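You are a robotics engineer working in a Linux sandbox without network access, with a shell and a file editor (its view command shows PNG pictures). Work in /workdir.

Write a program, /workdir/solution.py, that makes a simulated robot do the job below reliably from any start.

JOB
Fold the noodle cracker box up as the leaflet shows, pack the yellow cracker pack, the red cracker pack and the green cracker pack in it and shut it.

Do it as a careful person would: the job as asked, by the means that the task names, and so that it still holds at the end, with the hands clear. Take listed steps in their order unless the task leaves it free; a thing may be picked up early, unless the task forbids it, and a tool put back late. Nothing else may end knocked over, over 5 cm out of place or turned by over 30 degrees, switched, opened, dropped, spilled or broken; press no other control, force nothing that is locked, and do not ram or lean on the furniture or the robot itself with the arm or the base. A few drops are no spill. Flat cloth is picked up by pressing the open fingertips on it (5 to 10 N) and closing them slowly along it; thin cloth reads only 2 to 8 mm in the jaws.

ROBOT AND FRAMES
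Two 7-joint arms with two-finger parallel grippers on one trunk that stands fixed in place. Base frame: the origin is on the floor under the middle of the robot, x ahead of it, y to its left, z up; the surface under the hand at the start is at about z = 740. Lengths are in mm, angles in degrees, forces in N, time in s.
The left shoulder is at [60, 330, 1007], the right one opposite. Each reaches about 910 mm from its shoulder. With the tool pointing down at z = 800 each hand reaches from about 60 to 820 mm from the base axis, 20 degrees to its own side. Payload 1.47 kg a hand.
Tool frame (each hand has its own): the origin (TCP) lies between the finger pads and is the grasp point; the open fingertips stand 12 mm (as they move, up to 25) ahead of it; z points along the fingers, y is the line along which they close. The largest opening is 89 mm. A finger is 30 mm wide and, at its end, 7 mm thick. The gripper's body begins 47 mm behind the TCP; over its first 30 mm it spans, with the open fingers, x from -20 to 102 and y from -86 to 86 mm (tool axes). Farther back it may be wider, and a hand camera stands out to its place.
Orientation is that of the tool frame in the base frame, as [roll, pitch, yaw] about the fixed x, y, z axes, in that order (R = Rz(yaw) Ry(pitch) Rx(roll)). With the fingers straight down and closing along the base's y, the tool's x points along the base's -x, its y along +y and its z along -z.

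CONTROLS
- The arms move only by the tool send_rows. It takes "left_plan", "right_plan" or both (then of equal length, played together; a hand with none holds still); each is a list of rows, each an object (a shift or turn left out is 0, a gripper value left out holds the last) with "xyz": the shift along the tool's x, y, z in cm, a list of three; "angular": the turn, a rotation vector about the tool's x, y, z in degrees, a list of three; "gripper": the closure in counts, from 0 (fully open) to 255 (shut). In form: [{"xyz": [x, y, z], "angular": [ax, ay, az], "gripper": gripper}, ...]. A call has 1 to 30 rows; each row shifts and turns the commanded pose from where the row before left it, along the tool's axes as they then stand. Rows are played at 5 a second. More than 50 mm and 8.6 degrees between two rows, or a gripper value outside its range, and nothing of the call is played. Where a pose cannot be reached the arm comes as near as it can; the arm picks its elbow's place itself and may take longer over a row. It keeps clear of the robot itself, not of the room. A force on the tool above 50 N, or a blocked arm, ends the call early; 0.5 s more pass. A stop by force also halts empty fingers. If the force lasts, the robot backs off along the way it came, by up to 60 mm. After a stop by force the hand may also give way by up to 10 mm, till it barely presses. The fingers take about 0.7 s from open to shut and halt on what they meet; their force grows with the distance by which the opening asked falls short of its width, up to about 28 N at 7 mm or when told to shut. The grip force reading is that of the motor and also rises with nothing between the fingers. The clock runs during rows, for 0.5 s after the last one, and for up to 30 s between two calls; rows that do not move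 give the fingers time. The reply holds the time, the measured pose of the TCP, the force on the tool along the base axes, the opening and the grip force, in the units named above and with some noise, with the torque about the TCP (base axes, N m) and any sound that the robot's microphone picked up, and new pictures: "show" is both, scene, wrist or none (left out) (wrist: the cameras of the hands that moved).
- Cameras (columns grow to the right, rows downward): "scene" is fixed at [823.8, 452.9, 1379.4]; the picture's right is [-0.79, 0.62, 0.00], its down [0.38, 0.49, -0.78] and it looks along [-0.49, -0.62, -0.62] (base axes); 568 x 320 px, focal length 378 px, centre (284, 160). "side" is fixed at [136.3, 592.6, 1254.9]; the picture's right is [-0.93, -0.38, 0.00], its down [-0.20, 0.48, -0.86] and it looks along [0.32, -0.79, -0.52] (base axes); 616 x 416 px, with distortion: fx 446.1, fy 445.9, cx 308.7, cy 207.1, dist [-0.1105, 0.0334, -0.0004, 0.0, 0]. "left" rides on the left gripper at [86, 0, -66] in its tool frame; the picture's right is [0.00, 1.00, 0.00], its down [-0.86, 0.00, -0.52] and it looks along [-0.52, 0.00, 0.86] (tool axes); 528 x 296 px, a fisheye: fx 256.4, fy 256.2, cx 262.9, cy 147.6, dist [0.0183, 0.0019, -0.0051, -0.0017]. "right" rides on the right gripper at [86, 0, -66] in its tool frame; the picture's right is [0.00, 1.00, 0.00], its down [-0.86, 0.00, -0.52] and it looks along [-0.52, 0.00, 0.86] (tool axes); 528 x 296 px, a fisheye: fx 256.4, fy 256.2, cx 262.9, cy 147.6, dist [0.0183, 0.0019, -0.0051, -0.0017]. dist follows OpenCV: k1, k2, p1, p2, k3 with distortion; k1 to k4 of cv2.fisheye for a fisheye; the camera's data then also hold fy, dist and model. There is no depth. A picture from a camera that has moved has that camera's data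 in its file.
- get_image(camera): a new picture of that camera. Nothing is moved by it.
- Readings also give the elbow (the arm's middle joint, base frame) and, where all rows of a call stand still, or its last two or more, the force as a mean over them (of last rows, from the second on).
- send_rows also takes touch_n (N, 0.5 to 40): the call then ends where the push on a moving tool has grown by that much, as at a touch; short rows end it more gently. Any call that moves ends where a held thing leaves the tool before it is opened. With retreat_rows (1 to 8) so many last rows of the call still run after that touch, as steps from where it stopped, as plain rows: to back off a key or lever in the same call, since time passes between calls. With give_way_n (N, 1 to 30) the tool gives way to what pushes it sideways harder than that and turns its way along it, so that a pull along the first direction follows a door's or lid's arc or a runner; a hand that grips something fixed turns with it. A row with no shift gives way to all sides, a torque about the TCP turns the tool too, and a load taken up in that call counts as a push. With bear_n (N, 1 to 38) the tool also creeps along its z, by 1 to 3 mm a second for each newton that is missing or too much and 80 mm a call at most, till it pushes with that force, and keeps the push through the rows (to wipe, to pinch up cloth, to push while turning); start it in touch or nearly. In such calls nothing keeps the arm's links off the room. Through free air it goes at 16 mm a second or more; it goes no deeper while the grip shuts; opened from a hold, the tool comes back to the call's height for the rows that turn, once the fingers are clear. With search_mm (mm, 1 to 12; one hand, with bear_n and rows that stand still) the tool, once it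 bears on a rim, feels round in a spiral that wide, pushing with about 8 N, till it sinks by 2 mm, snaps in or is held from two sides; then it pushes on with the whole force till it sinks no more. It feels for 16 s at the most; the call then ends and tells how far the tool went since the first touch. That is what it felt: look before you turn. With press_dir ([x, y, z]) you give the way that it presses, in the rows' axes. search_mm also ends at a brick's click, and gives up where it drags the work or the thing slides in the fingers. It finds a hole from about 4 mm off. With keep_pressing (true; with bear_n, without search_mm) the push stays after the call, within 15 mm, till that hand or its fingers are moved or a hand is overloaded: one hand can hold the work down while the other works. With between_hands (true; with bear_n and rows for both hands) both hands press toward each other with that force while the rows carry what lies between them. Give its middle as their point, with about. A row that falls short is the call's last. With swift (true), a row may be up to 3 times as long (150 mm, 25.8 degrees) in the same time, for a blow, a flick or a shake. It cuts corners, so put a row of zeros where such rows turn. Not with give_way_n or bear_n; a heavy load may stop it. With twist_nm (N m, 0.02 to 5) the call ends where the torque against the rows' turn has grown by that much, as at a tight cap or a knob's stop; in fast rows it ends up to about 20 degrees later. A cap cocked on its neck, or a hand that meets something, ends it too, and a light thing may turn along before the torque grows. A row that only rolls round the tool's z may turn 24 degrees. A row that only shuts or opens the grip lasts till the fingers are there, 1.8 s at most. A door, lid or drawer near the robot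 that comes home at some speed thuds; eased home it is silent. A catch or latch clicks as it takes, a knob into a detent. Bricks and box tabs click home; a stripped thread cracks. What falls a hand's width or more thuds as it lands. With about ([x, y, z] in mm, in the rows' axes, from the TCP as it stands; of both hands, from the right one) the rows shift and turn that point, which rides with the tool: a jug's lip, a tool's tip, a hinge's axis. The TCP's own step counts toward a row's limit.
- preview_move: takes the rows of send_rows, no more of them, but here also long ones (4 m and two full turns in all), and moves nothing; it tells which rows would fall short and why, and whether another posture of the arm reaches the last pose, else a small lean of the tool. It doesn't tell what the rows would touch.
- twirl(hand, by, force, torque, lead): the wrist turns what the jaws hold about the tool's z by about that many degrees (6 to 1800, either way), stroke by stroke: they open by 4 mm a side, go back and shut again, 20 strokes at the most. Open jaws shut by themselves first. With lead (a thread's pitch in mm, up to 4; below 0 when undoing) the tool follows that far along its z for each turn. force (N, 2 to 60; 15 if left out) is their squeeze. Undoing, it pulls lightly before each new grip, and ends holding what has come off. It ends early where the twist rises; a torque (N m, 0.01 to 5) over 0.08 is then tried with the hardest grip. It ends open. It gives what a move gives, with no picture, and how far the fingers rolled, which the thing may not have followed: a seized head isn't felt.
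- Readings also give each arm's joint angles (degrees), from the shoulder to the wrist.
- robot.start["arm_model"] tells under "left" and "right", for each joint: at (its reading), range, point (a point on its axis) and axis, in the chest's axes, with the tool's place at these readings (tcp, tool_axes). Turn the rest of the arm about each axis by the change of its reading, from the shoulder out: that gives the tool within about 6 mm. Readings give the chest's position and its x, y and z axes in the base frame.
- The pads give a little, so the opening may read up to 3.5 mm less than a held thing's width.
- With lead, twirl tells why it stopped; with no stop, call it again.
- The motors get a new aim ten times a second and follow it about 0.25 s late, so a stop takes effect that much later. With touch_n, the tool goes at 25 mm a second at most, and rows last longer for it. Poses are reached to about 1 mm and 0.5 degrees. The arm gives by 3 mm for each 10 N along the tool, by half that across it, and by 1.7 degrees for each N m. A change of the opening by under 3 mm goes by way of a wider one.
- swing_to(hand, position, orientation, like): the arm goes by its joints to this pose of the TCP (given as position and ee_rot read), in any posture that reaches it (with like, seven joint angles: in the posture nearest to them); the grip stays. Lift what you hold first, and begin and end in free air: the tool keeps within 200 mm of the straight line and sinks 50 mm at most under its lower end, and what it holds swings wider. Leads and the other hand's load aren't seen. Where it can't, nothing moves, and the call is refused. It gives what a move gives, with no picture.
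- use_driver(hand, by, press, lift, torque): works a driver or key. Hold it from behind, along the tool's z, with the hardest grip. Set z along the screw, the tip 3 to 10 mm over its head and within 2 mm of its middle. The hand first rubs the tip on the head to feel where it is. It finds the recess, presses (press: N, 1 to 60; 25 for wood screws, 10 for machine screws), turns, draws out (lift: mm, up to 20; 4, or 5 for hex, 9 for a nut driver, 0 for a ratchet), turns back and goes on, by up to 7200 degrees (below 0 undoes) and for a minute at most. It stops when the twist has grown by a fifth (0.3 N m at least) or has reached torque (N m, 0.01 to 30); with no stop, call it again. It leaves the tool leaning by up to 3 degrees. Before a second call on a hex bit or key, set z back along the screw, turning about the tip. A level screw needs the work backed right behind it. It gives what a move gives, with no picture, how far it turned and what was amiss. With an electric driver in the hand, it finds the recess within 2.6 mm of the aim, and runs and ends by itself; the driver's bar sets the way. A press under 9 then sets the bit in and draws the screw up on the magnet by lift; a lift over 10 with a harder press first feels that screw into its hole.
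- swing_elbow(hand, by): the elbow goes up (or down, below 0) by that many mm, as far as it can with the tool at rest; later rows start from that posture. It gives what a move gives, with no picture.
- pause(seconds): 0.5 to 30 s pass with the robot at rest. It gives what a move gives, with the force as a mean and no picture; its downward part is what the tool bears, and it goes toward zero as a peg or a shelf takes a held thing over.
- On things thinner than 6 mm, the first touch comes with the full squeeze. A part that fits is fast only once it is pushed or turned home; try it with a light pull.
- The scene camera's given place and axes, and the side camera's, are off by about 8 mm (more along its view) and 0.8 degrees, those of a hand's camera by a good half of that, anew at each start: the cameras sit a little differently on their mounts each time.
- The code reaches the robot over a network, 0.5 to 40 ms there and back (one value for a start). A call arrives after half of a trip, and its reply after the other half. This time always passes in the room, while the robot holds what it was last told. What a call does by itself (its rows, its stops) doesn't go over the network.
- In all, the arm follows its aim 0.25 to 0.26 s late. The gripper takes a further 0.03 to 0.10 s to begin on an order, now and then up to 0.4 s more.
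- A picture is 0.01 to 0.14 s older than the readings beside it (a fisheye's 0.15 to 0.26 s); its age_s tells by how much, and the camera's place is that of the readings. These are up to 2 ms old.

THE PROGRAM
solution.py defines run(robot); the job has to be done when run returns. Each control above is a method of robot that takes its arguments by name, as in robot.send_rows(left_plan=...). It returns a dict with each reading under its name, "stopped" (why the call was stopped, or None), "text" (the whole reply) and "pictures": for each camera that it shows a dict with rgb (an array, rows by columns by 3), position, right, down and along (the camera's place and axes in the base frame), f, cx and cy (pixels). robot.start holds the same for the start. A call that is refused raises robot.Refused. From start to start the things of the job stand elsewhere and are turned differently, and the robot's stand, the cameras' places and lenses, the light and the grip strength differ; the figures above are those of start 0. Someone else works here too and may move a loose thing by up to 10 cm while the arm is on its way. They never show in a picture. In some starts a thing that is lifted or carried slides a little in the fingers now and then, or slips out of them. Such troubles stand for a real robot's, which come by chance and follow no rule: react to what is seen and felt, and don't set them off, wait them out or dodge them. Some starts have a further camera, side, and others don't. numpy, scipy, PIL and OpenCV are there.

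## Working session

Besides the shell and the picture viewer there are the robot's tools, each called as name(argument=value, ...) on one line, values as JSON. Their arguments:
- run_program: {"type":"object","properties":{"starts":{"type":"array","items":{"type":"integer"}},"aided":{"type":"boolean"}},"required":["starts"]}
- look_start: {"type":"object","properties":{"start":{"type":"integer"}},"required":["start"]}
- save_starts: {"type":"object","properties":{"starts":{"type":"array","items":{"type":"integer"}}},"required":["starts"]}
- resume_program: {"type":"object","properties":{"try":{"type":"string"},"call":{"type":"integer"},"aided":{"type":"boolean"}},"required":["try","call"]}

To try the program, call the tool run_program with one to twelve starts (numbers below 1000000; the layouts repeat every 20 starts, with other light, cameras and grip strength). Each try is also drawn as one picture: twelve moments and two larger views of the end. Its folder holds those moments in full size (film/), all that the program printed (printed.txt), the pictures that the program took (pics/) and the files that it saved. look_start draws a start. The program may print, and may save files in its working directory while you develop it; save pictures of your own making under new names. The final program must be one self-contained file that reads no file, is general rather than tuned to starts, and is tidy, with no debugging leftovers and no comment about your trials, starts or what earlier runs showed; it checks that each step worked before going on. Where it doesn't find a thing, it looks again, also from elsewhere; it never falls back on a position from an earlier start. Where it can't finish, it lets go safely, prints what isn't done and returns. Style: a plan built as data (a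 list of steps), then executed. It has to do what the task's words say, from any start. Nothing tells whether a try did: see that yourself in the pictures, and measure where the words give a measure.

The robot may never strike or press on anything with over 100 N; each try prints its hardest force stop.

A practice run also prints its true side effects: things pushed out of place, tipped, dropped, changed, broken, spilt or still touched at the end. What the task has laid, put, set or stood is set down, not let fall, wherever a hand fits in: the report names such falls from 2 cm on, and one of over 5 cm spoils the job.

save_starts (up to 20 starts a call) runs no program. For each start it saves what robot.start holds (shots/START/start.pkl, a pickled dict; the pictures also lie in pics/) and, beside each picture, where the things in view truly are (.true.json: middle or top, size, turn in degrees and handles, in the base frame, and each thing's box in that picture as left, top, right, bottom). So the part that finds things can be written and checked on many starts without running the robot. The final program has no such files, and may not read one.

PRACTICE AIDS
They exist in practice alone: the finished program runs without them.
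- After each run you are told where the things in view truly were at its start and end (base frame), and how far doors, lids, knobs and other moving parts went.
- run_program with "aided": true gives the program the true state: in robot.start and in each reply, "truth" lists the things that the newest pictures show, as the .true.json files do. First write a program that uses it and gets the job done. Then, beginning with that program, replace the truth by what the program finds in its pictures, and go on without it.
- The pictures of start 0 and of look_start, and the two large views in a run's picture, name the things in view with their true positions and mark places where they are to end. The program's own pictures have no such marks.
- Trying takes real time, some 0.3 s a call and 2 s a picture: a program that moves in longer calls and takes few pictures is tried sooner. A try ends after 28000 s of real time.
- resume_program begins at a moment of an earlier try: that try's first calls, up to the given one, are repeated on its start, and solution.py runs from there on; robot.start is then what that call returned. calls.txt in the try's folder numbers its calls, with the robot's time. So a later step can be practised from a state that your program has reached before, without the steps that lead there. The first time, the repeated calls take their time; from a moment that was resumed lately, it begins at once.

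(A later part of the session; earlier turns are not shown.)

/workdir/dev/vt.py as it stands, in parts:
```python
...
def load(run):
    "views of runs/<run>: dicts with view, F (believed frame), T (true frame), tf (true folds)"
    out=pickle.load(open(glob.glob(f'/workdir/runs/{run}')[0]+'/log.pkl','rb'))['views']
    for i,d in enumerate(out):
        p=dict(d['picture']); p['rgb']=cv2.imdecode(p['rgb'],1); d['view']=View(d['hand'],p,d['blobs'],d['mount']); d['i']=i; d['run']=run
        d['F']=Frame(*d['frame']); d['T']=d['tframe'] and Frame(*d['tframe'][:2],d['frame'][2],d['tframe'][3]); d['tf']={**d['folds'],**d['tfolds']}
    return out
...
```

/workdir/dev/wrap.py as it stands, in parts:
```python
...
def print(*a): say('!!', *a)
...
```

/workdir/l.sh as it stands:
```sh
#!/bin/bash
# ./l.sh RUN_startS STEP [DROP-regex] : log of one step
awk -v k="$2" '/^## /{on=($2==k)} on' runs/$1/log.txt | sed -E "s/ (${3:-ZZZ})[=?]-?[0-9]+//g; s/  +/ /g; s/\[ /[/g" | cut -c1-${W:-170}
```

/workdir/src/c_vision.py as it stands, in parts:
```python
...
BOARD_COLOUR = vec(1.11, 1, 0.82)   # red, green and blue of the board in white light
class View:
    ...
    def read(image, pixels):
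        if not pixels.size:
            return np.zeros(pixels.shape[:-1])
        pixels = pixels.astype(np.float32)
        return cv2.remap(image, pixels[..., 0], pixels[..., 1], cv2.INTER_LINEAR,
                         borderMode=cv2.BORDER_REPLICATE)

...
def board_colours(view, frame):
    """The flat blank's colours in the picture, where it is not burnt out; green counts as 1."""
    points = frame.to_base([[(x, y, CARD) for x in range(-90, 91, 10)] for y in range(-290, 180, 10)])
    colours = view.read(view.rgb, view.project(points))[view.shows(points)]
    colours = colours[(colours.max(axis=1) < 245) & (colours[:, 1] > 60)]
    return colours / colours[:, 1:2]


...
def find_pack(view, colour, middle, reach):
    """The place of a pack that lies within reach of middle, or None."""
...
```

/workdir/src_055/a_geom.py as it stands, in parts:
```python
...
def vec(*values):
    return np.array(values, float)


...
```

```bash
cd /workdir; F='NS|FS|WT|NBE|FBE'; tail -1 runs/056_start51/log.txt | cut -c1-300; W=170 ./l.sh 056_start51 17 "$F|NW|FWG|FL|BW|LID" | tail -22 | grep -v 'clear_hands\|withdraw\|find_box'; for k in 18 19 20 21; do W=170 ./l.sh 056_start51 $k "$F|NW|FWG|FL|BW|LID" | grep 'fit \|!!\|##'; done;  W=190 ./l.sh 056_start51 23 "$F" | grep -v 'clear_hands\|withdraw\|find_box' | head -36
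```

```text
## end 1376  box[-0.7  2.4]0 WT=75 NBE?90 FBE?90 BW?90 LID=85 NW=88 FWG=88 FL=100 {'yellow': (array([-52.8,  15.6,   3. ]), 0), 'red': (array([56.3, -0.2,  3. ]), 0), 'green': (array([0.1, 0.3, 3. ]), 0)} mounts {'left': array([-2.1, -3.2,  4.7, -0.2, -0.5,  0.1]), 'right': array([-2.2,  2.7, -8. , 
 V70 fit yellow at[37.9 114.7 0. ] err[1.3 1.4 0. ]0.3 tilt0 share 0.98
679 945 pick_pack:1470 L[36.3 114.4 52.4] F[1.7 1.1 2.5] w62 box[0.7 -0.8]-0
 V71 find yellow none
681 947 search_pack:1037 L[37.6 111. 251.7] F[-0.2 0.2 -0.2] w62 box[0.7 -0.8]-0
682 949 search_pack:1037 L[-67.8 301.5 308. ] F[-0.1 -0.2 -0.8] w0 box[0.7 -0.8]-0
 V72 find yellow at[35.8 114.8 0. ] err[-0.8 1.5 0. ]0.5 tilt0
684 952 pick_pack:1479 L[37.2 109.3 41.8] F[-0.7 -1.9 12.5] w64 box[5.7 -11.3]-0/2
685 953 pick_pack:1479 L[34.7 120.4 22.4] F[0.5 -0.2 0.3] w63 box[6.8 -21.5]1
686 954 lower:1084 L[32.7 122. 6.9] F[0.4 -0.3 0.1] w63 box[6.8 -21.5]1
687 955 pick_pack:1481 L[32.9 120.7 6.5] F[0. 0.2 0. ] w56 box[6.8 -21.5]1
688 956 pick_pack:1482 L[33.5 121. 1. ] F[-1.4 0.9 3.2] w56 box[6.8 -21.5]1
689 958 pick_pack:1483 L[34.6 121. 1. ] F[-0. -0.3 0.6] w52 box[6.8 -21.5]1
690 961 carry_pack:1506 L[-41.4 3.2 54.4] F[-0.3 -0.7 -0.6] w52 box[6.8 -21.5]1
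 V73 fit yellow at[-41.5 -30.3 56. ] err[-35.4 1. 3. ]-1.8 tilt2 share 0.09
692 962 carry_pack:1514 L[-38.8 -2.7 64.1] F[0.2 -0.1 -0.7] w52 box[6.8 -21.5]1
693 965 set_down:1493 L[-38.3 -3. 23.9] F[-0.5 0.2 0. ] w52 box[5.9 -20.4]-0 STOP row 2 (left hand): the force on the tool changed by as much
694 966 set_down:1495 L[-38.2 -2.8 23.5] F[0. 0.5 0.8] w52 box[6. -19.4]-0 STOP row 3 (left hand): the force on the tool changed by as much
695 967 set_down:1496 L[-38.3 -2.6 22.4] F[0.1 -0. -0.2] w57 box[6. -19.4]-0
696 968 set_down:1497 L[-38.9 -2.7 69.1] F[0.6 -0.2 -0.3] w57 box[6. -19.4]-0
697 969 look_at_pac:1457 L[-39.6 -2.9 109.3] F[-0.1 0.5 0.4] w57 box[6. -19.4]-0
698 970 look_at_pac:1457 L[1.2 -3. 126.2] F[-0.2 -0.4 0.7] w70 box[6. -19.4]-0
 V74 fit yellow at[-36.9 -4.9 3. ] err[0.3 -0.9 0. ]0.9 tilt0 share 0.98
## 18 pack the red pack call 699 t 970 frame [394.2 -80.3 740. ] 5.4 box[6. -19.4]-0
 V81 fit red at[39.8 -3.9 56. ] err[-0.8 1.8 5. ]-0.1 tilt2 share 0.75
 V82 fit red at[38.7 -1.6 3. ] err[-0.7 0.1 0. ]0.4 tilt0 share 1.00
## 19 make room between them call 742 t 1035 frame [403.3 -98.8 740. ] 5.4 box[-1.3 -0.1]-0
 V84 fit yellow at[-44.8 13.9 3. ] err[-0.3 0.5 0. ]0.8 tilt0 share 0.87
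 V84 fit red at[39.7 -1.8 3. ] err[-1. -0. 0.]0.6 tilt0 share 1.00
 V85 fit yellow at[-65.4 14.3 3. ] err[0.2 0.1 0. ]-0.4 tilt0 share 0.88
 V85 fit red at[66.1 -1.7 3. ] err[-0.6 -1.3 0. ]-0.9 tilt0 share 1.00
## 20 pack the green pack call 756 t 1052 frame [402.4 -99. 740. ] 5.3 box[-0.4 -0. ]-0
 V87 fit green at[189.5 223.9 0. ] err[1.9 -0.7 0. ]-0.8 tilt0 share 0.98
 V88 fit green at[179. 245.5 0. ] err[21.6 -44. 0. ]7.7 tilt0 share 0.98
!! Could not pack the green pack: the fingers do not fit over the green pack.
 V91 fit green at[155.7 288.2 0. ] err[0.2 0.6 0. ]-0.1 tilt0 share 1.00
 V92 fit green at[156.1 287.4 0. ] err[0.5 -0.2 0. ]0.2 tilt0 share 0.98
 V93 fit green at[157.2 287.4 0. ] err[1.6 -0.3 0. ]-0.2 tilt0 share 0.94
 V94 fit green at[3.7 -2.1 56. ] err[2.5 -0.8 -3. ]-0.2 tilt0 share 0.97
 V95 fit green at[0.9 -4.3 3. ] err[0. -0.9 0. ]-0.3 tilt0 share 1.00
## 21 draw the packs together call 806 t 1118 frame [402.7 -97.7 740. ] 5.3 box[-0.8 -1.2]-0
 V97 fit yellow at[-64.6 13.8 3. ] err[-0. 0.6 0. ]0.1 tilt0 share 0.81
 V97 fit red at[66.1 -1.7 3. ] err[-0.6 -0.9 0. ]-0.7 tilt0 share 0.92
 V98 fit yellow at[-53.4 11.5 3. ] err[0.8 1.1 0. ]-1.6 tilt0 share 0.83
 V98 fit red at[57.6 -4.3 3. ] err[0. -0.8 0. ]0.3 tilt0 share 1.00
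## 23 shut the lid with its wings and flap inside call 834 t 1160 frame [372.2 57.1 740. ] 4.6 box[-0.2 -0.1]0 BW?27 LID?16 NW?50 FWG?50 FL=100
 V101 r share 0.87 n229 1.5s err[1.9 0.4]-0.7 BW28(28) LID*15(16)
843 1175 tuck_wings:1577 L[101.1 57.6 239.4] F[-0.5 -0.5 -0.1] w0 box[-1.9 -0.4]1 BW=28 LID=16 NW=50 FWG=50 FL=100
844 1177 tuck_wings:1578 L[113. -8.6 230.3] F[0.1 -0. -0.3] w0 box[-1.9 -0.4]1 BW=28 LID=16 NW=50 FWG=50 FL=100
845 1179 tuck_wings:1578 L[126. -77.5 218.8] F[1. 0.3 -0.1] w0 box[-1.9 -0.4]1 BW=28 LID=16 NW=50 FWG=50 FL=100
847 1182 tuck_wings:1578 L[137.2 -135.9 206.3] F[0.3 0.6 -1.3] w0 box[-1.9 -0.4]1 BW=28 LID=16 NW=50 FWG=50 FL=100
848 1183 tuck_wings:1579 L[149.2 -153.3 140.1] F[-0.1 0. 0.2] w0 R[-150.1 -153.9 139. ] F[-0.2 -0.1 0. ] w0 box[-1.9 -0.4]1 BW=28 LID=16 NW=50 FWG=50 FL=100
850 1185 tuck_wings:1581 L[146. -208.9 122.6] F[-0.1 0.1 0.7] w0 R[-144.9 -207.9 122.1] F[0.2 0.5 -0.4] w0 box[-1.9 -0.4]1 BW=28 LID=16 NW=50 FWG=50 FL=100
851 1188 tuck_wings:1582 L[112.1 -206.2 125.8] F[4.8 -0.2 -0.7] w0 R[-110.3 -204.8 126.2] F[-4.2 0.3 0.7] w0 box[-4. -1.3]2 BW=26 LID=16 NW=96 FWG=93 FL=100
852 1195 tuck_wings:1584 L[110.7 -46. 149.5] F[3.4 -0.3 1.7] w0 R[-110.6 -42.4 151.4] F[-4.1 0.7 2.3] w0 box[-4.4 18.8]2 BW=57 LID=42 NW=100 FWG=88 FL=100
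853 1201 tuck_wings:1584 L[115.5 59.4 57.9] F[6.6 -1.3 12.1] w0 R[-111.2 65. 52.4] F[-4.4 0.7 2.6] w0 box[-2.8 26.7]1 BW?57 LID?42 NW=81 FWG=73 FL=100
854 1204 tuck_wings:1587 L[145.1 62.4 109.8] F[-0.8 -0.7 -0.1] w0 R[-144. 65.2 111.8] F[-0.1 0.3 -0.2] w0 box[-3.8 26.8]2 BW?57 LID?42 NW=58 FWG=51 FL?100
855 1205 tuck_wings:1592 L[144. 43.8 200.1] F[0.2 0.3 0.1] w0 box[-3.8 8.8]2 BW=32 LID?42 NW=58 FWG=51 FL?100
856 1206 tuck_wings:1592 L[100.5 137.4 197.1] F[-0.3 0.5 0.3] w0 box[-3.8 8.8]2 BW=32 LID?42 NW=58 FWG?51 FL?100
 V102 r share 0.83 n192 4.7s err[0.3 -1.3]-1.2 BW35(32) LID*24(20)
 V103 r share 0.85 n219 4.7s err[0.5 -1. ]-0.8 BW31 LID*26
 V104 r share 0.89 n212 4.5s err[0.5 -0.6]-0.7 BW34 LID*22
!! Could not shut the lid with its wings and flap inside: the wings have not gone in.
 V105 l share 0.90 n227 1.3s err[0.3 -0.1]-0.6 BW32 LID*20(20)
 V106 r share 0.82 n236 1.4s err[1.2 0.1]-0.8 BW31(32) LID*21(20)
884 1258 tuck_wings:1577 L[99.8 60.9 241.1] F[-0.2 0.3 0.1] w0 box[-1.2 -0.1]1 BW=32 LID=20 NW=58 FWG=51 FL=101
885 1260 tuck_wings:1578 L[112. -4.4 228.5] F[0.6 0.1 -0.1] w0 box[-1.2 -0.1]1 BW=32 LID=20 NW=58 FWG=51 FL=101
886 1262 tuck_wings:1578 L[125.5 -66. 215.4] F[-0.2 -0.8 -0.2] w0 box[-1.2 -0.1]1 BW=32 LID=20 NW=58 FWG=51 FL=101
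887 1264 tuck_wings:1578 L[138.6 -121.6 205.1] F[1.2 -0.2 0.2] w0 box[-1.2 -0.1]1 BW=32 LID=20 NW=58 FWG=51 FL=101
888 1266 tuck_wings:1579 L[150.6 -133.4 154.6] F[-0.7 0.5 0.3] w0 R[-149.1 -134.4 158.1] F[0.6 -0.6 0.3] w0 box[-1.2 -0.1]1 BW=32 LID=20 NW=58 FWG=51 FL=101
889 1267 tuck_wings:1581 L[146.1 -191.4 134.6] F[0.3 -0.5 -0.2] w0 R[-146.1 -190.1 133.3] F[-1.7 0.5 -0.4] w0 box[-1.2 -0.1]1 BW=32 LID=20 NW=58 FWG=51 FL=101
890 1270 tuck_wings:1582 L[112. -185.6 138.3] F[5.1 0.7 -0. ] w0 R[-110.2 -187.3 135.8] F[-6.4 -1. 1.5] w0 box[-0.2 -0.2]-0 BW=32 LID=20 NW=98 FWG=93 FL=101
891 1276 tuck_wings:1584 L[110.1 -24.6 144.3] F[3.8 0.5 1.2] w0 R[-111.9 -24.4 140.7] F[-4.6 -0.2 1.1] w0 box[-0. 12.8]-0 BW=65 LID=47 NW=94 FWG=94 FL=101
892 1282 tuck_wings:1584 L[110.3 62.3 52.9] F[3.7 -0.6 0.6] w0 R[-111.3 62.5 47.5] F[-2.6 0.8 1.9] w0 box[-1.8 26. ]-0 BW?65 LID=73 NW=97 FWG=91 FL=100
893 1285 tuck_wings:1587 L[144.1 62.6 110.1] F[0.1 1. 1. ] w0 R[-146.3 63.3 107.8] F[0. 0.3 -0.2] w0 box[-0.9 24.9]-0 BW?65 LID=73 NW=88 FWG=90 FL=100
894 1286 tuck_wings:1592 L[144.2 45.6 198.1] F[-0. -1.3 -0.7] w0 box[-0.9 6.9]-0 BW?65 LID=73 NW=88 FWG=90 FL=100
895 1287 tuck_wings:1592 L[100.9 135.5 203.8] F[0.5 0.9 0.6] w0 box[-0.9 6.9]-0 BW?65 LID=73 NW=88 FWG=90 FL=100
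 V107 r share 0.97 n236 1.5s err[1.3 -0.3]-0.4 BW91(90) LID*73(73)
899 1293 shut_lid:1604 R[-93.2 1.7 241.4] F[0.5 0.4 -0.1] w88 box[-1.3 0.3]0 BW?90 LID=73 NW=88 FWG=90 FL=100
900 1294 shut_lid:1604 R[-18.1 27.3 113. ] F[0.2 0.7 0.4] w0 box[-1.3 0.3]0 BW=90 LID=73 NW=88 FWG=90 FL=100
901 1298 shut_lid:1605 R[-18.6 46.2 61.3] F[-1.4 -1.4 2.7] w0 box[1. 3.2]0 BW?90 LID=85 NW=88 FWG=88 FL=100 STOP row 17 (right hand): the force on the tool changed by as mu
```

```bash
cd /workdir; F='NBE|FBE'; W=190 ./l.sh 056_start51 9 "$F" | grep -v 'clear_hands\|withdraw\|find_box' | awk 'NR<=4 || /V[0-9]|!!|STOP|HEARD/' | head -24; cat dev/vt.py | head -40; python3 - <<'EOF'
exec(open('/workdir/dev/vt.py').read())
ims=[]
for run,i in (('056_start51',60),('056_start51',62),('056_start21',78),('056_start51',98)):
    D=load(run); ims.append(np.uint8(D[i]['view'].rgb))
cv2.imwrite('/workdir/pics/v.png',np.vstack([np.hstack(ims[:2]),np.hstack(ims[2:])])[...,::-1])
EOF
```

```text
## 9 fold the inner wall over the ears and lock its tabs call 260 t 340 frame [401.4 -185. 740. ] 8.4 box[-1.2 1.1]1 NS=88 FS=88 NFE=90 FFE=90 FW=24 IW=68
 V30 l share 0.92 n141 0.5s err[0.4 -0.4]-0.7 FS88(88) FW*25(24) NS86(88)
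263 344 square_side:1330 L[-65.1 66.5 105. ] F[-0.3 0.2 0.7] w60 box[-0.4 0.4]1 NS=88 FS=88 NFE=90 FFE=90 FW=24 IW=68
264 345 square_side:1330 L[-93.9 39.5 90.7] F[-0. 0.4 0.3] w60 box[-0.4 0.4]1 NS=88 FS=88 NFE=90 FFE=90 FW=24 IW=68
 V31 l share 0.85 n172 1.8s err[0.2 1.8]-0.0 FW*56(52)
 V32 l share 0.89 n184 1.7s err[0.9 -1.1]0.0 FW*51(52)
 V33 l share 0.89 n211 1.8s err[0.7 -1.6]-0.1 FW*51(52)
!! Could not fold the inner wall over the ears and lock its tabs: the box has been moved.
 V34 l share 0.92 n246 0.2s err[0.7 0. ]-0.1
 V35 l share 0.93 n176 0.2s err[0.9 -0.3]0.3
 V36 l share 0.86 n191 0.5s err[-0.1 -0.2]0.1 FS90(92) FW*52(52) NS88(90)
386 523 press_tabs_:1376 L[43.3 81.1 2.7] F[0.6 0.4 6.6] w10 R[-67.4 84.1 50.9] F[-2.3 -4.5 36.2] w0 box[0.8 -2.9]-0/1 NS=92 FS=92 NFE=90 FFE=90 FW=90 WT=82 IW=99 BW=-1 HEARD click, click
 V37 l share 0.93 n134 0.4s err[0. -0.9]-0.5 FW*88(89)
import sys,pickle,glob,time
exec(''.join(open('/workdir/src/'+f).read() for f in ('a_geom.py','b_model.py','c_vision.py')))
np.set_printoptions(suppress=True,precision=2,linewidth=200)
def load(run):
    "views of runs/<run>: dicts with view, F (believed frame), T (true frame), tf (true folds)"
    out=pickle.load(open(glob.glob(f'/workdir/runs/{run}')[0]+'/log.pkl','rb'))['views']
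    for i,d in enumerate(out):
        p=dict(d['picture']); p['rgb']=cv2.imdecode(p['rgb'],1); d['view']=View(d['hand'],p,d['blobs'],d['mount']); d['i']=i; d['run']=run
        d['F']=Frame(*d['frame']); d['T']=d['tframe'] and Frame(*d['tframe'][:2],d['frame'][2],d['tframe'][3]); d['tf']={**d['folds'],**d['tfolds']}
    return out
def draw(v,fr,folds,sc=1.5,text='',dots=True):
    im=cv2.resize(v.picture['rgb'],None,fx=sc,fy=sc,interpolation=cv2.INTER_CUBIC)
    e=match_edges(v,fr,folds,2.5)
    for p,o,k,u in zip(e.pixels,e.offsets,e.found,e.outer) if dots else (): cv2.circle(im,tuple(int(round(a*4)) for a in (p+0.5)*sc-0.5),5,((0,255,0) if u else (0,200,255)) if abs(o)<1.5 and k else (255,0,0) if u else (255,0,255),-1,cv2.LINE_AA,2)
    cv2.putText(im,text,(5,18),0,0.6,(0,255,255),2)
    return im
def sheet(ims,k=2):
    while len(ims)%k: ims.append(ims[0]*0)
    cv2.imwrite('/workdir/pics/v.png',np.vstack([np.hstack(ims[i:i+k]) for i in range(0,len(ims),k)])[...,::-1])
def show(*items,sc=1.4,k=2,dots=True):
    ims=[]; C={}
    for run,i in items:
        d=C.setdefault(run,None) or load(run); C[run]=d; d=d[i]
        f=fit_box([d['view']],d['T'],d['tf'],{},reaches=(4,2.5,2.5))
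        ims.append(draw(d['view'],f.frame,d['tf'],sc,f'{run} V{i}',dots))
    sheet(ims,k)
```

View /workdir/pics/v.png

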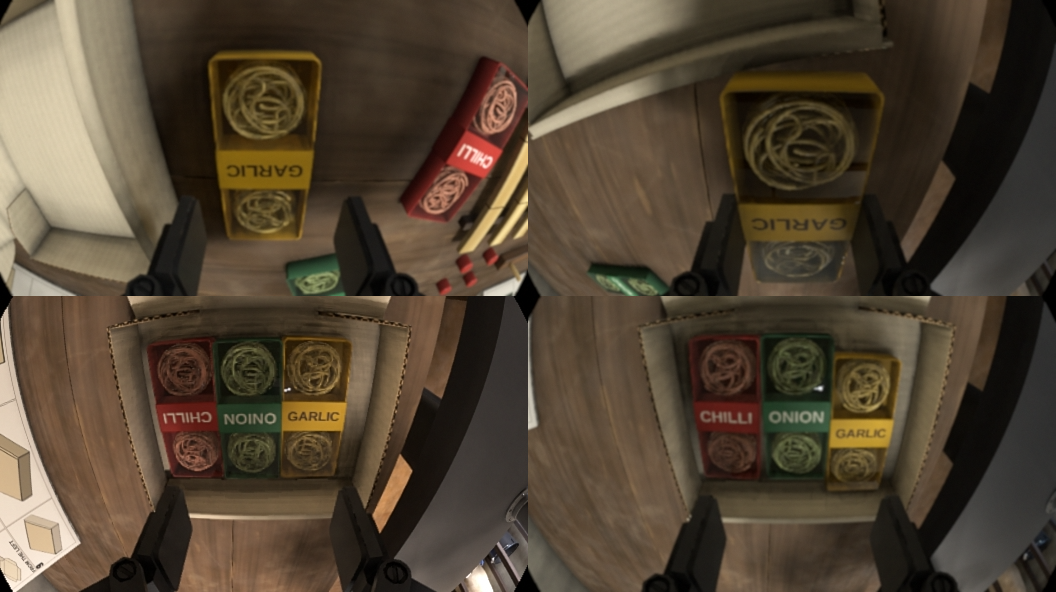

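```bash
cd /workdir; F='NBE|FBE|NFE|FFE'; W=190 ./l.sh 056_start51 9 "$F" | grep -v 'clear_hands\|withdraw\|find_box' | sed -n 5,48p; python3 - <<'EOF'
exec(open('/workdir/dev/vt.py').read())
_fp=fit_pack
def fit_pack(v,c,f):
    r=_fp(v,c,f); print('   fit',f.origin,f.heading,'->',r[0].origin,round(r[0].heading,1),r[1]); return r
_mm=cv2.minMaxLoc
def mm(s):
    r=_mm(s); print('   top',round(r[1],2)); return r
cv2.minMaxLoc=mm
for run,i,c in (('056_start51',60,'yellow'),('056_start51',71,'yellow'),('056_start21',78,'red')):
    D=load(run); d=D[i]; v=d['view']; 
    b=np.vstack([board_colours(x['view'],x['F']) for x in D if x['hand']=='left' and not any(x['folds'].values())]); v.gains=BOARD_COLOUR/np.median(b,axis=0)
    print(run,i,v.gains,d['tpacks'][c]); find_pack(v,c,vec(*d['packs'][c][:3]),120)
EOF
```

```text
265 348 square_side:1331 L[-71.3 39.8 35.6] F[-1.5 0.6 0.2] w61 box[-0.4 0.4]-0 NS=92 FS=88 FW=24 IW=68
266 349 square_side:1332 L[-86.9 40. 90.7] F[0.3 -0. 0.2] w61 box[-0.3 1.4]-0 NS=92 FS=88 FW=24 IW=68
267 350 square_side:1330 L[-86.3 39.4 99.8] F[-0.7 0.4 -0.3] w61 box[-0.3 1.4]-0 NS=92 FS=88 FW=24 IW=68
268 352 square_side:1330 L[95.7 43.7 89.3] F[-0. -0.3 0.7] w61 box[-0.3 1.4]-0 NS=92 FS=88 FW=24 IW=68
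269 354 square_side:1331 L[69.7 37.9 38.3] F[4.1 -0.4 -1.1] w61 box[-1.3 1.5]1 NS=92 FS=92 FW=24 IW=68
270 355 square_side:1332 L[84.1 38. 94.7] F[-1.1 -0.4 0.4] w61 box[-1.3 1.5]1 NS=92 FS=92 FW=24 IW=68
271 356 roll_inner_:1339 L[84.9 39.1 101.6] F[-0.6 -0. -0.8] w61 box[-1.3 1.5]1 NS=92 FS=92 FW=24 IW=68
272 358 roll_inner_:1339 L[54.9 85.7 101.4] F[-0.1 0.1 -0.7] w66 box[-1.3 1.5]1 NS=92 FS=92 FW=24 IW=68
273 360 roll_inner_:1339 L[40.6 111.4 78. ] F[0. 0.8 0.2] w70 box[-1.3 1.5]1 NS=92 FS=92 FW=24 IW=68
274 361 roll_inner_:1340 L[38.3 112. 18.9] F[-0. 0.4 -0.8] w70 box[-1.3 1.5]1 NS=92 FS=92 FW=24 IW=68
275 362 roll_inner_:1340 L[40.8 110.9 19.6] F[-0.7 0.1 -0.4] w70 box[-1.3 1.5]1 NS=92 FS=92 FW=24 IW=68
276 366 roll_inner_:1343 L[40.8 70.6 63.6] F[-0.7 1.5 -0.9] w70 box[-1.3 1.5]1 NS=92 FS=92 FW=84 IW=68
277 367 roll_inner_:1347 L[40.9 73.6 54.4] F[-1.4 1.7 -1.2] w48 box[-1.3 1.5]1 NS=92 FS=92 FW=89 IW=68
278 369 roll_inner_:1347 L[40.9 73.4 52.4] F[-0.1 3.5 -1.3] w41 box[-1.3 1.5]1 NS=92 FS=92 FW=89 WT=2 IW=75 lq[-10 37 57 133 18 -5]
279 370 roll_inner_:1347 L[40.2 72.4 49. ] F[-0.4 2.9 -0.3] w38 box[-1.3 1.5]1 NS=92 FS=92 FW=90 WT=2 IW=87
280 372 roll_inner_:1347 L[40.8 72.3 43.9] F[-1.5 1.7 1.7] w35 box[-1.3 1.5]1 NS=92 FS=92 FW=90 WT=4 IW=101
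281 373 roll_inner_:1347 L[41.8 74. 36.6] F[-0.3 4. 4.9] w31 box[-1.3 1.5]1 NS=92 FS=92 FW=90 WT=5 IW=117
282 374 roll_inner_:1347 L[41.9 75.7 30.6] F[0.6 3. 4.2] w28 box[-1.3 1.5]1 NS=92 FS=92 FW=90 WT=6 IW=129
283 375 roll_inner_:1347 L[42.1 78.4 25.4] F[-0.6 6.7 6.5] w23 box[-1.3 1.5]1 NS=92 FS=92 FW=90 WT=7 IW=140
284 376 roll_inner_:1347 L[42. 78.8 24.1] F[-0.3 4.4 7.4] w22 box[-1.3 1.5]1 NS=92 FS=92 FW=91 WT=10 IW=141
285 377 roll_inner_:1347 L[42. 79.6 23.5] F[-1.1 2.6 8.4] w20 box[-1.3 1.5]1 NS=92 FS=92 FW=91 WT=14 IW=140
286 379 roll_inner_:1349 L[42.4 80.9 23. ] F[-1.6 4.2 11.9] w17 box[-1.3 1.5]1 NS=92 FS=92 FW=91 WT=22 IW=137
287 382 roll_inner_:1351 L[42.1 83.2 19.7] F[-3.5 8.2 17.9] w13 box[-0.3 1.4]1 NS=92 FS=92 FW=91 WT=41 IW=130
288 382 press_tabs_:1359 R[8.8 -55.3 22.6] F[0. 0.3 0.1] w0 box[-0.7 -1.6]-0 NS=92 FS=92 FW=91 WT=48 IW=126
289 384 press_tabs_:1360 R[11.1 -54.4 94. ] F[-0.3 -0.1 0.2] w0 box[-0.7 -1.6]-0 NS=92 FS=92 FW=91 WT=56 IW=123
290 387 press_tabs_:1364 R[-55. -101.4 100.6] F[0.6 0.8 -0.4] w0 box[-0.7 -1.6]-0 NS=92 FS=92 FW=91 WT=58 IW=121
291 389 press_tabs_:1364 R[-70.5 -97.1 99.6] F[-0.3 0.7 -0.2] w0 box[-0.7 -1.6]-0 NS=92 FS=92 FW=91 WT=59 IW=121
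292 391 press_tabs_:1364 R[-81.2 -89.8 100.3] F[-0.6 0.6 0.4] w0 box[-0.7 -1.6]-0 NS=92 FS=92 FW=91 WT=59 IW=120
294 394 press_tabs_:1365 R[-68.1 86.9 62.2] F[0.7 0.7 -0.1] w0 box[-0.7 -1.6]-0 NS=92 FS=92 FW=91 WT=59 IW=120
295 394 press_tabs_:1365 R[-66.3 83.2 63.8] F[0.6 0. 1. ] w0 box[-0.7 -1.6]-0 NS=92 FS=92 FW=91 WT=59 IW=120
296 396 press_tabs_:1366 R[-65.8 82.6 57.9] F[-0.2 0.8 0.8] w0 box[-0.7 -1.6]-0 NS=92 FS=92 FW=91 WT=59 IW=120
297 397 press_tabs_:1376 L[43. 80.5 13.2] F[1. 3. 6.7] w10 R[-66.3 80.6 55.1] F[0.8 -0.4 1.4] w0 box[-0.9 -2.6]-0 NS=92 FS=92 FW=90 WT=58 IW=120
298 398 press_tabs_:1376 L[42.8 80.6 10.7] F[-0. 1.3 6.5] w10 R[-66.4 80.2 54.7] F[1.9 0.9 2.4] w0 box[-0.9 -2.6]-0 NS=92 FS=92 FW=91 WT=59 IW=120
299 399 press_tabs_:1376 L[42.8 80.7 9.4] F[1.4 0.7 5.8] w9 R[-66.6 80. 53.6] F[-4.5 -0.6 12. ] w0 box[-0.9 -2.6]-0 NS=92 FS=92 FW=90 WT=60 IW=119
300 400 press_tabs_:1376 L[42.3 80.8 5.9] F[1.4 0.5 5.6] w9 R[-66.5 79.9 52.9] F[-5.6 -1.6 17.9] w0 box[-0.9 -2.6]-0 NS=92 FS=92 FW=90 WT=65 IW=114
301 402 press_tabs_:1376 L[42.5 80.8 2.7] F[-0.1 1.1 8.3] w9 R[-66.4 80. 52.7] F[-4.5 -1.6 22.4] w0 box[-0.9 -2.6]-0 NS=92 FS=92 FW=90 WT=68 IW=112
302 403 press_tabs_:1376 L[42.6 80.8 2.5] F[-1.4 3.3 10.1] w9 R[-66.2 80.4 52.6] F[-6.5 -2.8 33.3] w0 box[-0.9 -2.6]-0 NS=92 FS=92 FW=90 WT=69 IW=111 BW=-1
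303 404 press_tabs_:1376 L[42.6 80.8 2.5] F[-0.1 3.5 10.3] w9 R[-66.2 80.4 52.5] F[-7.3 -3.8 34.9] w0 box[-0.9 -2.6]-0 NS=92 FS=92 FW=90 WT=70 IW=110 BW=-1
304 404 press_tabs_:1376 L[42.7 80.7 2.5] F[-0.2 3.3 10.3] w9 R[-66.1 80.3 52.5] F[-8.6 -3.3 38.2] w0 box[-0.9 -2.6]-0 NS=92 FS=92 FW=90 WT=70 IW=110
305 406 press_tabs_:1376 L[42.7 80.8 2.4] F[-0.8 4.1 13.1] w9 R[-66. 80.2 52.4] F[-6.5 -3.6 38.2] w0 box[0.1 -2.7]-0 NS=92 FS=92 FW=90 WT=70 IW=110
306 406 press_tabs_:1376 L[42.8 80.7 2.4] F[-0.1 4.1 13.3] w9 R[-65.9 80.1 52.5] F[-6.7 -3.3 39.1] w0 box[0.1 -2.7]-0 NS=92 FS=92 FW=90 WT=71 IW=110
307 407 press_tabs_:1376 L[42.9 80.7 2.4] F[-1.2 5.1 13. ] w9 R[-65.9 80.2 52.4] F[-8.1 -3.7 42.1] w0 box[0.1 -2.7]-0 NS=92 FS=92 FW=90 WT=71 IW=109
308 409 press_tabs_:1376 L[43. 80.8 2.5] F[1.4 2.2 8.9] w10 R[-65.8 80.8 52.2] F[-6.2 -6.5 43.9] w0 box[0.1 -2.7]-0/1 NS=92 FS=92 FW=90 WT=71 IW=109 BW=-1
309 410 press_tabs_:1376 L[43. 80.9 2.8] F[-0.4 1.2 8.3] w10 R[-65.7 80.9 52.1] F[-8.6 -5.2 41.4] w0 box[0.1 -2.7]-0/1 NS=92 FS=92 FW=90 WT=71 IW=109 BW=-1
056_start51 60 [1.04 1.   0.98] ((np.float64(398.0), np.float64(75.0), np.float64(740.0), -178.0), 0)
   top 0.81
   fit [408.16  78.22 740.  ] 0 -> [408.8   75.97 740.  ] 1.5 0.5423728813559322
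   top 0.59
   fit [360.16  78.22 740.  ] 0 -> [363.37  74.72 740.  ] 1.4 0.5869565217391305
   top 0.55
   fit [456.16  78.22 740.  ] 0 -> [461.67  77.2  740.  ] 1.5 0.46551724137931033
   top 0.14
056_start51 71 [1.04 1.   0.98] ((np.float64(420.0), np.float64(36.0), np.float64(740.0), 5.0), 0)
   top 0.78
   fit [427.18  37.46 740.  ] 6 -> [430.27  38.06 740.  ] 5.4 0.6229508196721312
   top 0.57
   fit [382.18  34.46 740.  ] 6 -> [382.12  33.51 740.  ] 5.4 0.5869565217391305
   top 0.52
   fit [472.18  40.46 740.  ] 0 -> [475.79  42.4  740.  ] 5.3 0.4166666666666667
   top 0.1
056_start21 78 [0.97 1.   1.01] ((np.float64(460.0), np.float64(-117.0), np.float64(743.0), -84.0), 0)
   top 0.83
   fit [ 463.11 -113.03  743.  ] 96 -> [ 463.68 -116.71  743.  ] 96.2 0.75
   top 0.42
   fit [ 469.11 -158.03  743.  ] 96 -> [ 463.58 -153.49  743.  ] 93.2 0.4375
   top 0.4
   fit [460.11 -68.03 743.  ] 96 -> [458.21 -70.57 743.  ] 96.9 0.4375
   top 0.13
```

```bash
cd /workdir; F='NBE|FBE|NFE|FFE|NS|FS'; W=190 ./l.sh 056_start51 9 "$F" | awk '$1>=310 && $1<=330 || /V3[1-3]/' | head -24; grep -c 'HEARD click' runs/05[2-6]*/log.txt | tr '\n' ' '; grep -h 'HEARD click' runs/05[3-6]*/log.txt | sed 's/.*L\[/L[/; s/NS=.*FW=/FW=/' | cut -c1-150
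```

```text
310 412 press_tabs_:1380 L[43. 80.5 2.8] F[1.7 0.3 7. ] w13 R[-65.5 81. 52.2] F[-7.4 -3.5 39.7] w0 box[0.1 -2.7]-0/1 FW=90 WT=72 IW=107 BW=-1
311 412 press_tabs_:1380 L[43. 80.5 2.8] F[1.8 -0.2 7.6] w13 R[-65.5 81.1 52.1] F[-7.9 -4.1 43.7] w0 box[0.1 -2.7]-0/1 FW=90 WT=72 IW=107 BW=-1
312 413 press_tabs_:1380 L[43.1 80.6 2.8] F[3.3 -0.2 6.9] w13 R[-65.5 81.2 52.1] F[-8.4 -4.7 42.3] w0 box[0.3 -1.7]-0/1 FW=90 WT=72 IW=107 BW=-1
313 416 press_tabs_:1381 L[43.2 80.6 2.8] F[2.9 0. 6.8] w13 R[-65.4 81.3 52.1] F[-7.8 -3.6 42.8] w0 box[0.3 -1.7]-0/1 FW=90 WT=72 IW=107 BW=-1
314 419 press_tabs_:1382 R[-79.2 -115.3 103.6] F[-0.1 0.1 0.2] w0 box[0.1 -2.7]-0 FW=90 WT=65 IW=112
315 421 withdraw:1063 L[42.9 80.7 2.1] F[1.3 -0.8 6.8] w29 box[-0.6 -0.6]-0 FW=89 WT=56 IW=110
316 422 withdraw:1066 L[40.2 82.1 91.9] F[-0.5 0.3 -1. ] w30 box[-1.9 10.7]-0/11 FW=88 WT=50 IW=105
317 423 find_box:1008 L[40.9 81.2 100.6] F[-0.6 -0.7 0.2] w30 box[-1.9 10.7]-0/13 FW=88 WT=50 IW=105
318 424 find_box:1008 L[20.1 150.1 124.9] F[0.2 0.4 -0.1] w60 box[-8.9 46.1]1 FW=52 WT=39 IW=82
 V31 l share 0.85 n172 1.8s err[0.2 1.8]-0.0 FW*56(52)
320 427 find_box:1008 L[21.4 150.4 176. ] F[-0. -0.1 0.6] w60 box[-0.2 -1.8]0 FW=52 WT=39 IW=82
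 V32 l share 0.89 n184 1.7s err[0.9 -1.1]0.0 FW*51(52)
322 430 find_box:1008 L[19.6 150.5 225.4] F[0.2 1.5 0.9] w60 box[-0.9 1.1]-0 FW=52 WT=39 IW=82
 V33 l share 0.89 n211 1.8s err[0.7 -1.6]-0.1 FW*51(52)
324 434 clear_hands:1093 L[-1.3 129.5 149.2] F[0.4 0.6 -0.6] w0 R[-18.5 -224.1 152.6] F[-0.2 0.7 1.2] w0 box[-0.7 1.6]0 FW=52 WT=39 IW=82
325 436 clear_hands:1093 L[-1.5 129.6 148. ] F[0.5 1. -0.3] w0 R[-20.1 -223.4 151.7] F[0. -0.6 1.6] w0 box[-0.7 1.6]0 FW=52 WT=39 IW=82
326 438 clear_hands:1093 L[0.1 130. 149.2] F[-0.1 -0.5 -0.8] w0 R[-18.9 -222.9 151.4] F[-0.9 -0.3 -0.2] w0 box[-0.7 1.6]0 FW=52 WT=39 IW=82
327 439 find_box:1008 L[27.6 81. 190.3] F[0.1 0.4 0. ] w60 box[-0.7 1.6]0 FW=52 WT=39 IW=82
329 441 clear_hands:1093 L[-0.9 130. 150.2] F[0.2 0.5 0.8] w0 R[-20.2 -220. 149.8] F[-0.5 0.3 -0.6] w0 box[-0.7 -0. ]0 FW=52 WT=39 IW=82
330 443 pinch_side:1131 L[-67.5 55.6 116.1] F[0.5 0.2 -0.7] w29 box[-0.7 -0. ]0 FW=52 WT=39 IW=82
runs/052_start13/log.txt:1 runs/052_start18/log.txt:1 runs/052_start2/log.txt:1 runs/052_start8/log.txt:1 runs/053_start22/log.txt:0 runs/053_start25/log.txt:1 runs/053_start27/log.txt:1 runs/053_start30/log.txt:1 runs/053_start33/log.txt:1 runs/053_start38/log.txt:1 runs/055_start113/log.txt:0 runs/055_start22/log.txt:1 runs/055_start40/log.txt:1 runs/055_start43/log.txt:1 runs/055_start44/log.txt:1 runs/055_start46/log.txt:1 runs/055_start49/log.txt:1 runs/055_start51/log.txt:1 runs/055_start52/log.txt:1 runs/055_start54/log.txt:1 runs/055_start55/log.txt:1 runs/055_start57/log.txt:1 runs/056_start113/log.txt:0 runs/056_start21/log.txt:1 runs/056_start22/log.txt:0 runs/056_start28/log.txt:0 runs/056_start36/log.txt:0 runs/056_start39/log.txt:0 runs/056_start46/log.txt:0 runs/056_start49/log.txt:0 runs/056_start51/log.txt:1 runs/056_start52/log.txt:0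 runs/056_start54/log.txt:0 runs/056_start55/log.txt:0 L[41.6 82.2  3.2] F[ 1.  -0.4  7. ] w10 R[-65.   84.1  51.5] F[-2.  -2.5 24. ] w0 box[ 1.1 -0.6]-1 FW=90 WT=80 IW=100 NBE=-37 FBE=-32 HEARD click, cli
L[42.6 82.   2.8] F[0.9 3.6 9.8] w10 R[-66.1  83.4  51.1] F[-7.6 -5.1 38. ] w0 box[ 3.3 -1. ]-0/1 FW=90 WT=82 IW=98 NBE=-37 FBE=-27 BW=-1 HEARD click,
L[41.9 82.3  5.3] F[0.3 3.1 8.9] w10 R[-66.7  83.8  51.3] F[-2.4 -1.5 22.9] w0 box[ 1.3 -1.2]0 FW=90 WT=80 IW=100 NBE=-36 FBE=-34 BW=-1 HEARD click, c
L[41.9 81.4  2.6] F[-1.4  2.9  7.9] w9 R[-66.   83.1  51.4] F[-3.5 -0.7 25.5] w0 box[ 1.9 -2.2]-0 FW=90 WT=80 IW=100 NBE=-38 FBE=-29 HEARD click, clic
L[42.1 81.3  2.7] F[0.1 2.2 8.2] w10 R[-66.1  83.9  50.8] F[-8.  -3.2 39.2] w0 box[-0.1 -2.1]-0 FW=90 WT=82 IW=99 NBE=-36 FBE=-32 BW=-1 HEARD click, c
L[40.6 81.2  2.7] F[-1.9  2.2 12. ] w9 R[-66.9  83.2  51.1] F[-2.7 -1.3 29. ] w0 box[ 0.5 -1.7]-0 FW=90 WT=80 IW=100 NBE=-37 FBE=-36 HEARD click, clic
L[40.8 82.4  2.7] F[0.1 0.7 9.9] w9 R[-66.8  83.4  51.2] F[-3.4 -2.7 30.2] w0 box[-0.8 -0.5]-0 FW=90 WT=81 IW=100 NBE=-39 FBE=-19 BW=-1 HEARD click, c
L[42.6 79.6  2.5] F[-0.7  2.3  9.9] w9 R[-65.5  80.7  51.2] F[-6.  -3.5 34.3] w0 box[ 1.4 -3.3]-0/1 FW=90 WT=80 IW=100 NBE=-36 FBE=-31 BW=-1 HEARD cli
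L[41.5 83.3  4.5] F[1.3 1.6 7.2] w9 R[-65.   84.2  51.3] F[-2.5 -1.6 22.3] w0 box[ 1.5 -0.9]0 FW=90 WT=80 IW=100 NBE=-34 FBE=-34 HEARD click, click
L[42.2 81.6  2.6] F[-0.4  2.1  9.4] w9 R[-66.8  84.3  51.1] F[-1.5 -1.5 38.5] w0 box[ 0.3 -1.9]-0 FW=90 WT=80 IW=100 NBE=-36 FBE=-36 HEARD click, clic
L[40.8 80.9  2.4] F[-0.8  4.1 14.5] w9 R[-66.1  81.9  51.3] F[-6.8 -3.8 36.8] w0 box[ 1.  -2.2]0 FW=90 WT=80 IW=100 NBE=-35 FBE=-25 HEARD click, click
L[41.2 83.7  2.4] F[-1.2  3.4 10. ] w9 R[-64.9  87.9  50.8] F[-6.9 -2.7 36.2] w0 box[1.  0.3]0 FW=90 WT=83 IW=98 NBE=-37 FBE=-23 BW=-1 HEARD click, cl
L[41.7 84.   2.4] F[1.  3.3 9.1] w10 R[-65.6  83.6  51.5] F[-2.9 -2.9 28. ] w0 box[2.6 0.6]-1 FW=90 WT=80 IW=100 NBE=-37 FBE=-33 HEARD click, click
L[40.8 82.   2.7] F[-0.9  2.2 10.9] w9 R[-67.6  81.7  51.5] F[-4.8 -0.1 24.5] w0 box[-0.1 -1.5]-1 FW=90 WT=80 IW=100 NBE=-37 FBE=-37 HEARD click, clic
L[41.3 82.3  2.6] F[-0.8  3.6 11.5] w9 R[-64.7  83.6  51.2] F[-4.3 -3.  33.2] w0 box[ 1.3 -1.5]0 FW=90 WT=80 IW=100 NBE=-36 FBE=-34 HEARD click, click
L[44.4 81.2  2.5] F[ 0.3  4.5 14.2] w9 R[-65.6  84.   51.1] F[-4.4 -3.8 38.9] w0 box[ 2.2 -2.5]0 FW=90 WT=80 IW=100 NBE=-37 FBE=-34 HEARD click, click
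L[40.7 82.8  3.3] F[-0.8  4.3  7.1] w10 R[-65.5  80.2  51.9] F[-6.7 -1.6 26.5] w0 box[ 0.2 -0.1]-1 FW=90 WT=81 IW=100 NBE=-40 FBE=-36 HEARD click, cli
L[43.3 81.1  2.7] F[0.6 0.4 6.6] w10 R[-67.4  84.1  50.9] F[-2.3 -4.5 36.2] w0 box[ 0.8 -2.9]-0/1 FW=90 WT=82 IW=99 NBE=-37 FBE=-36 BW=-1 HEARD click,
```

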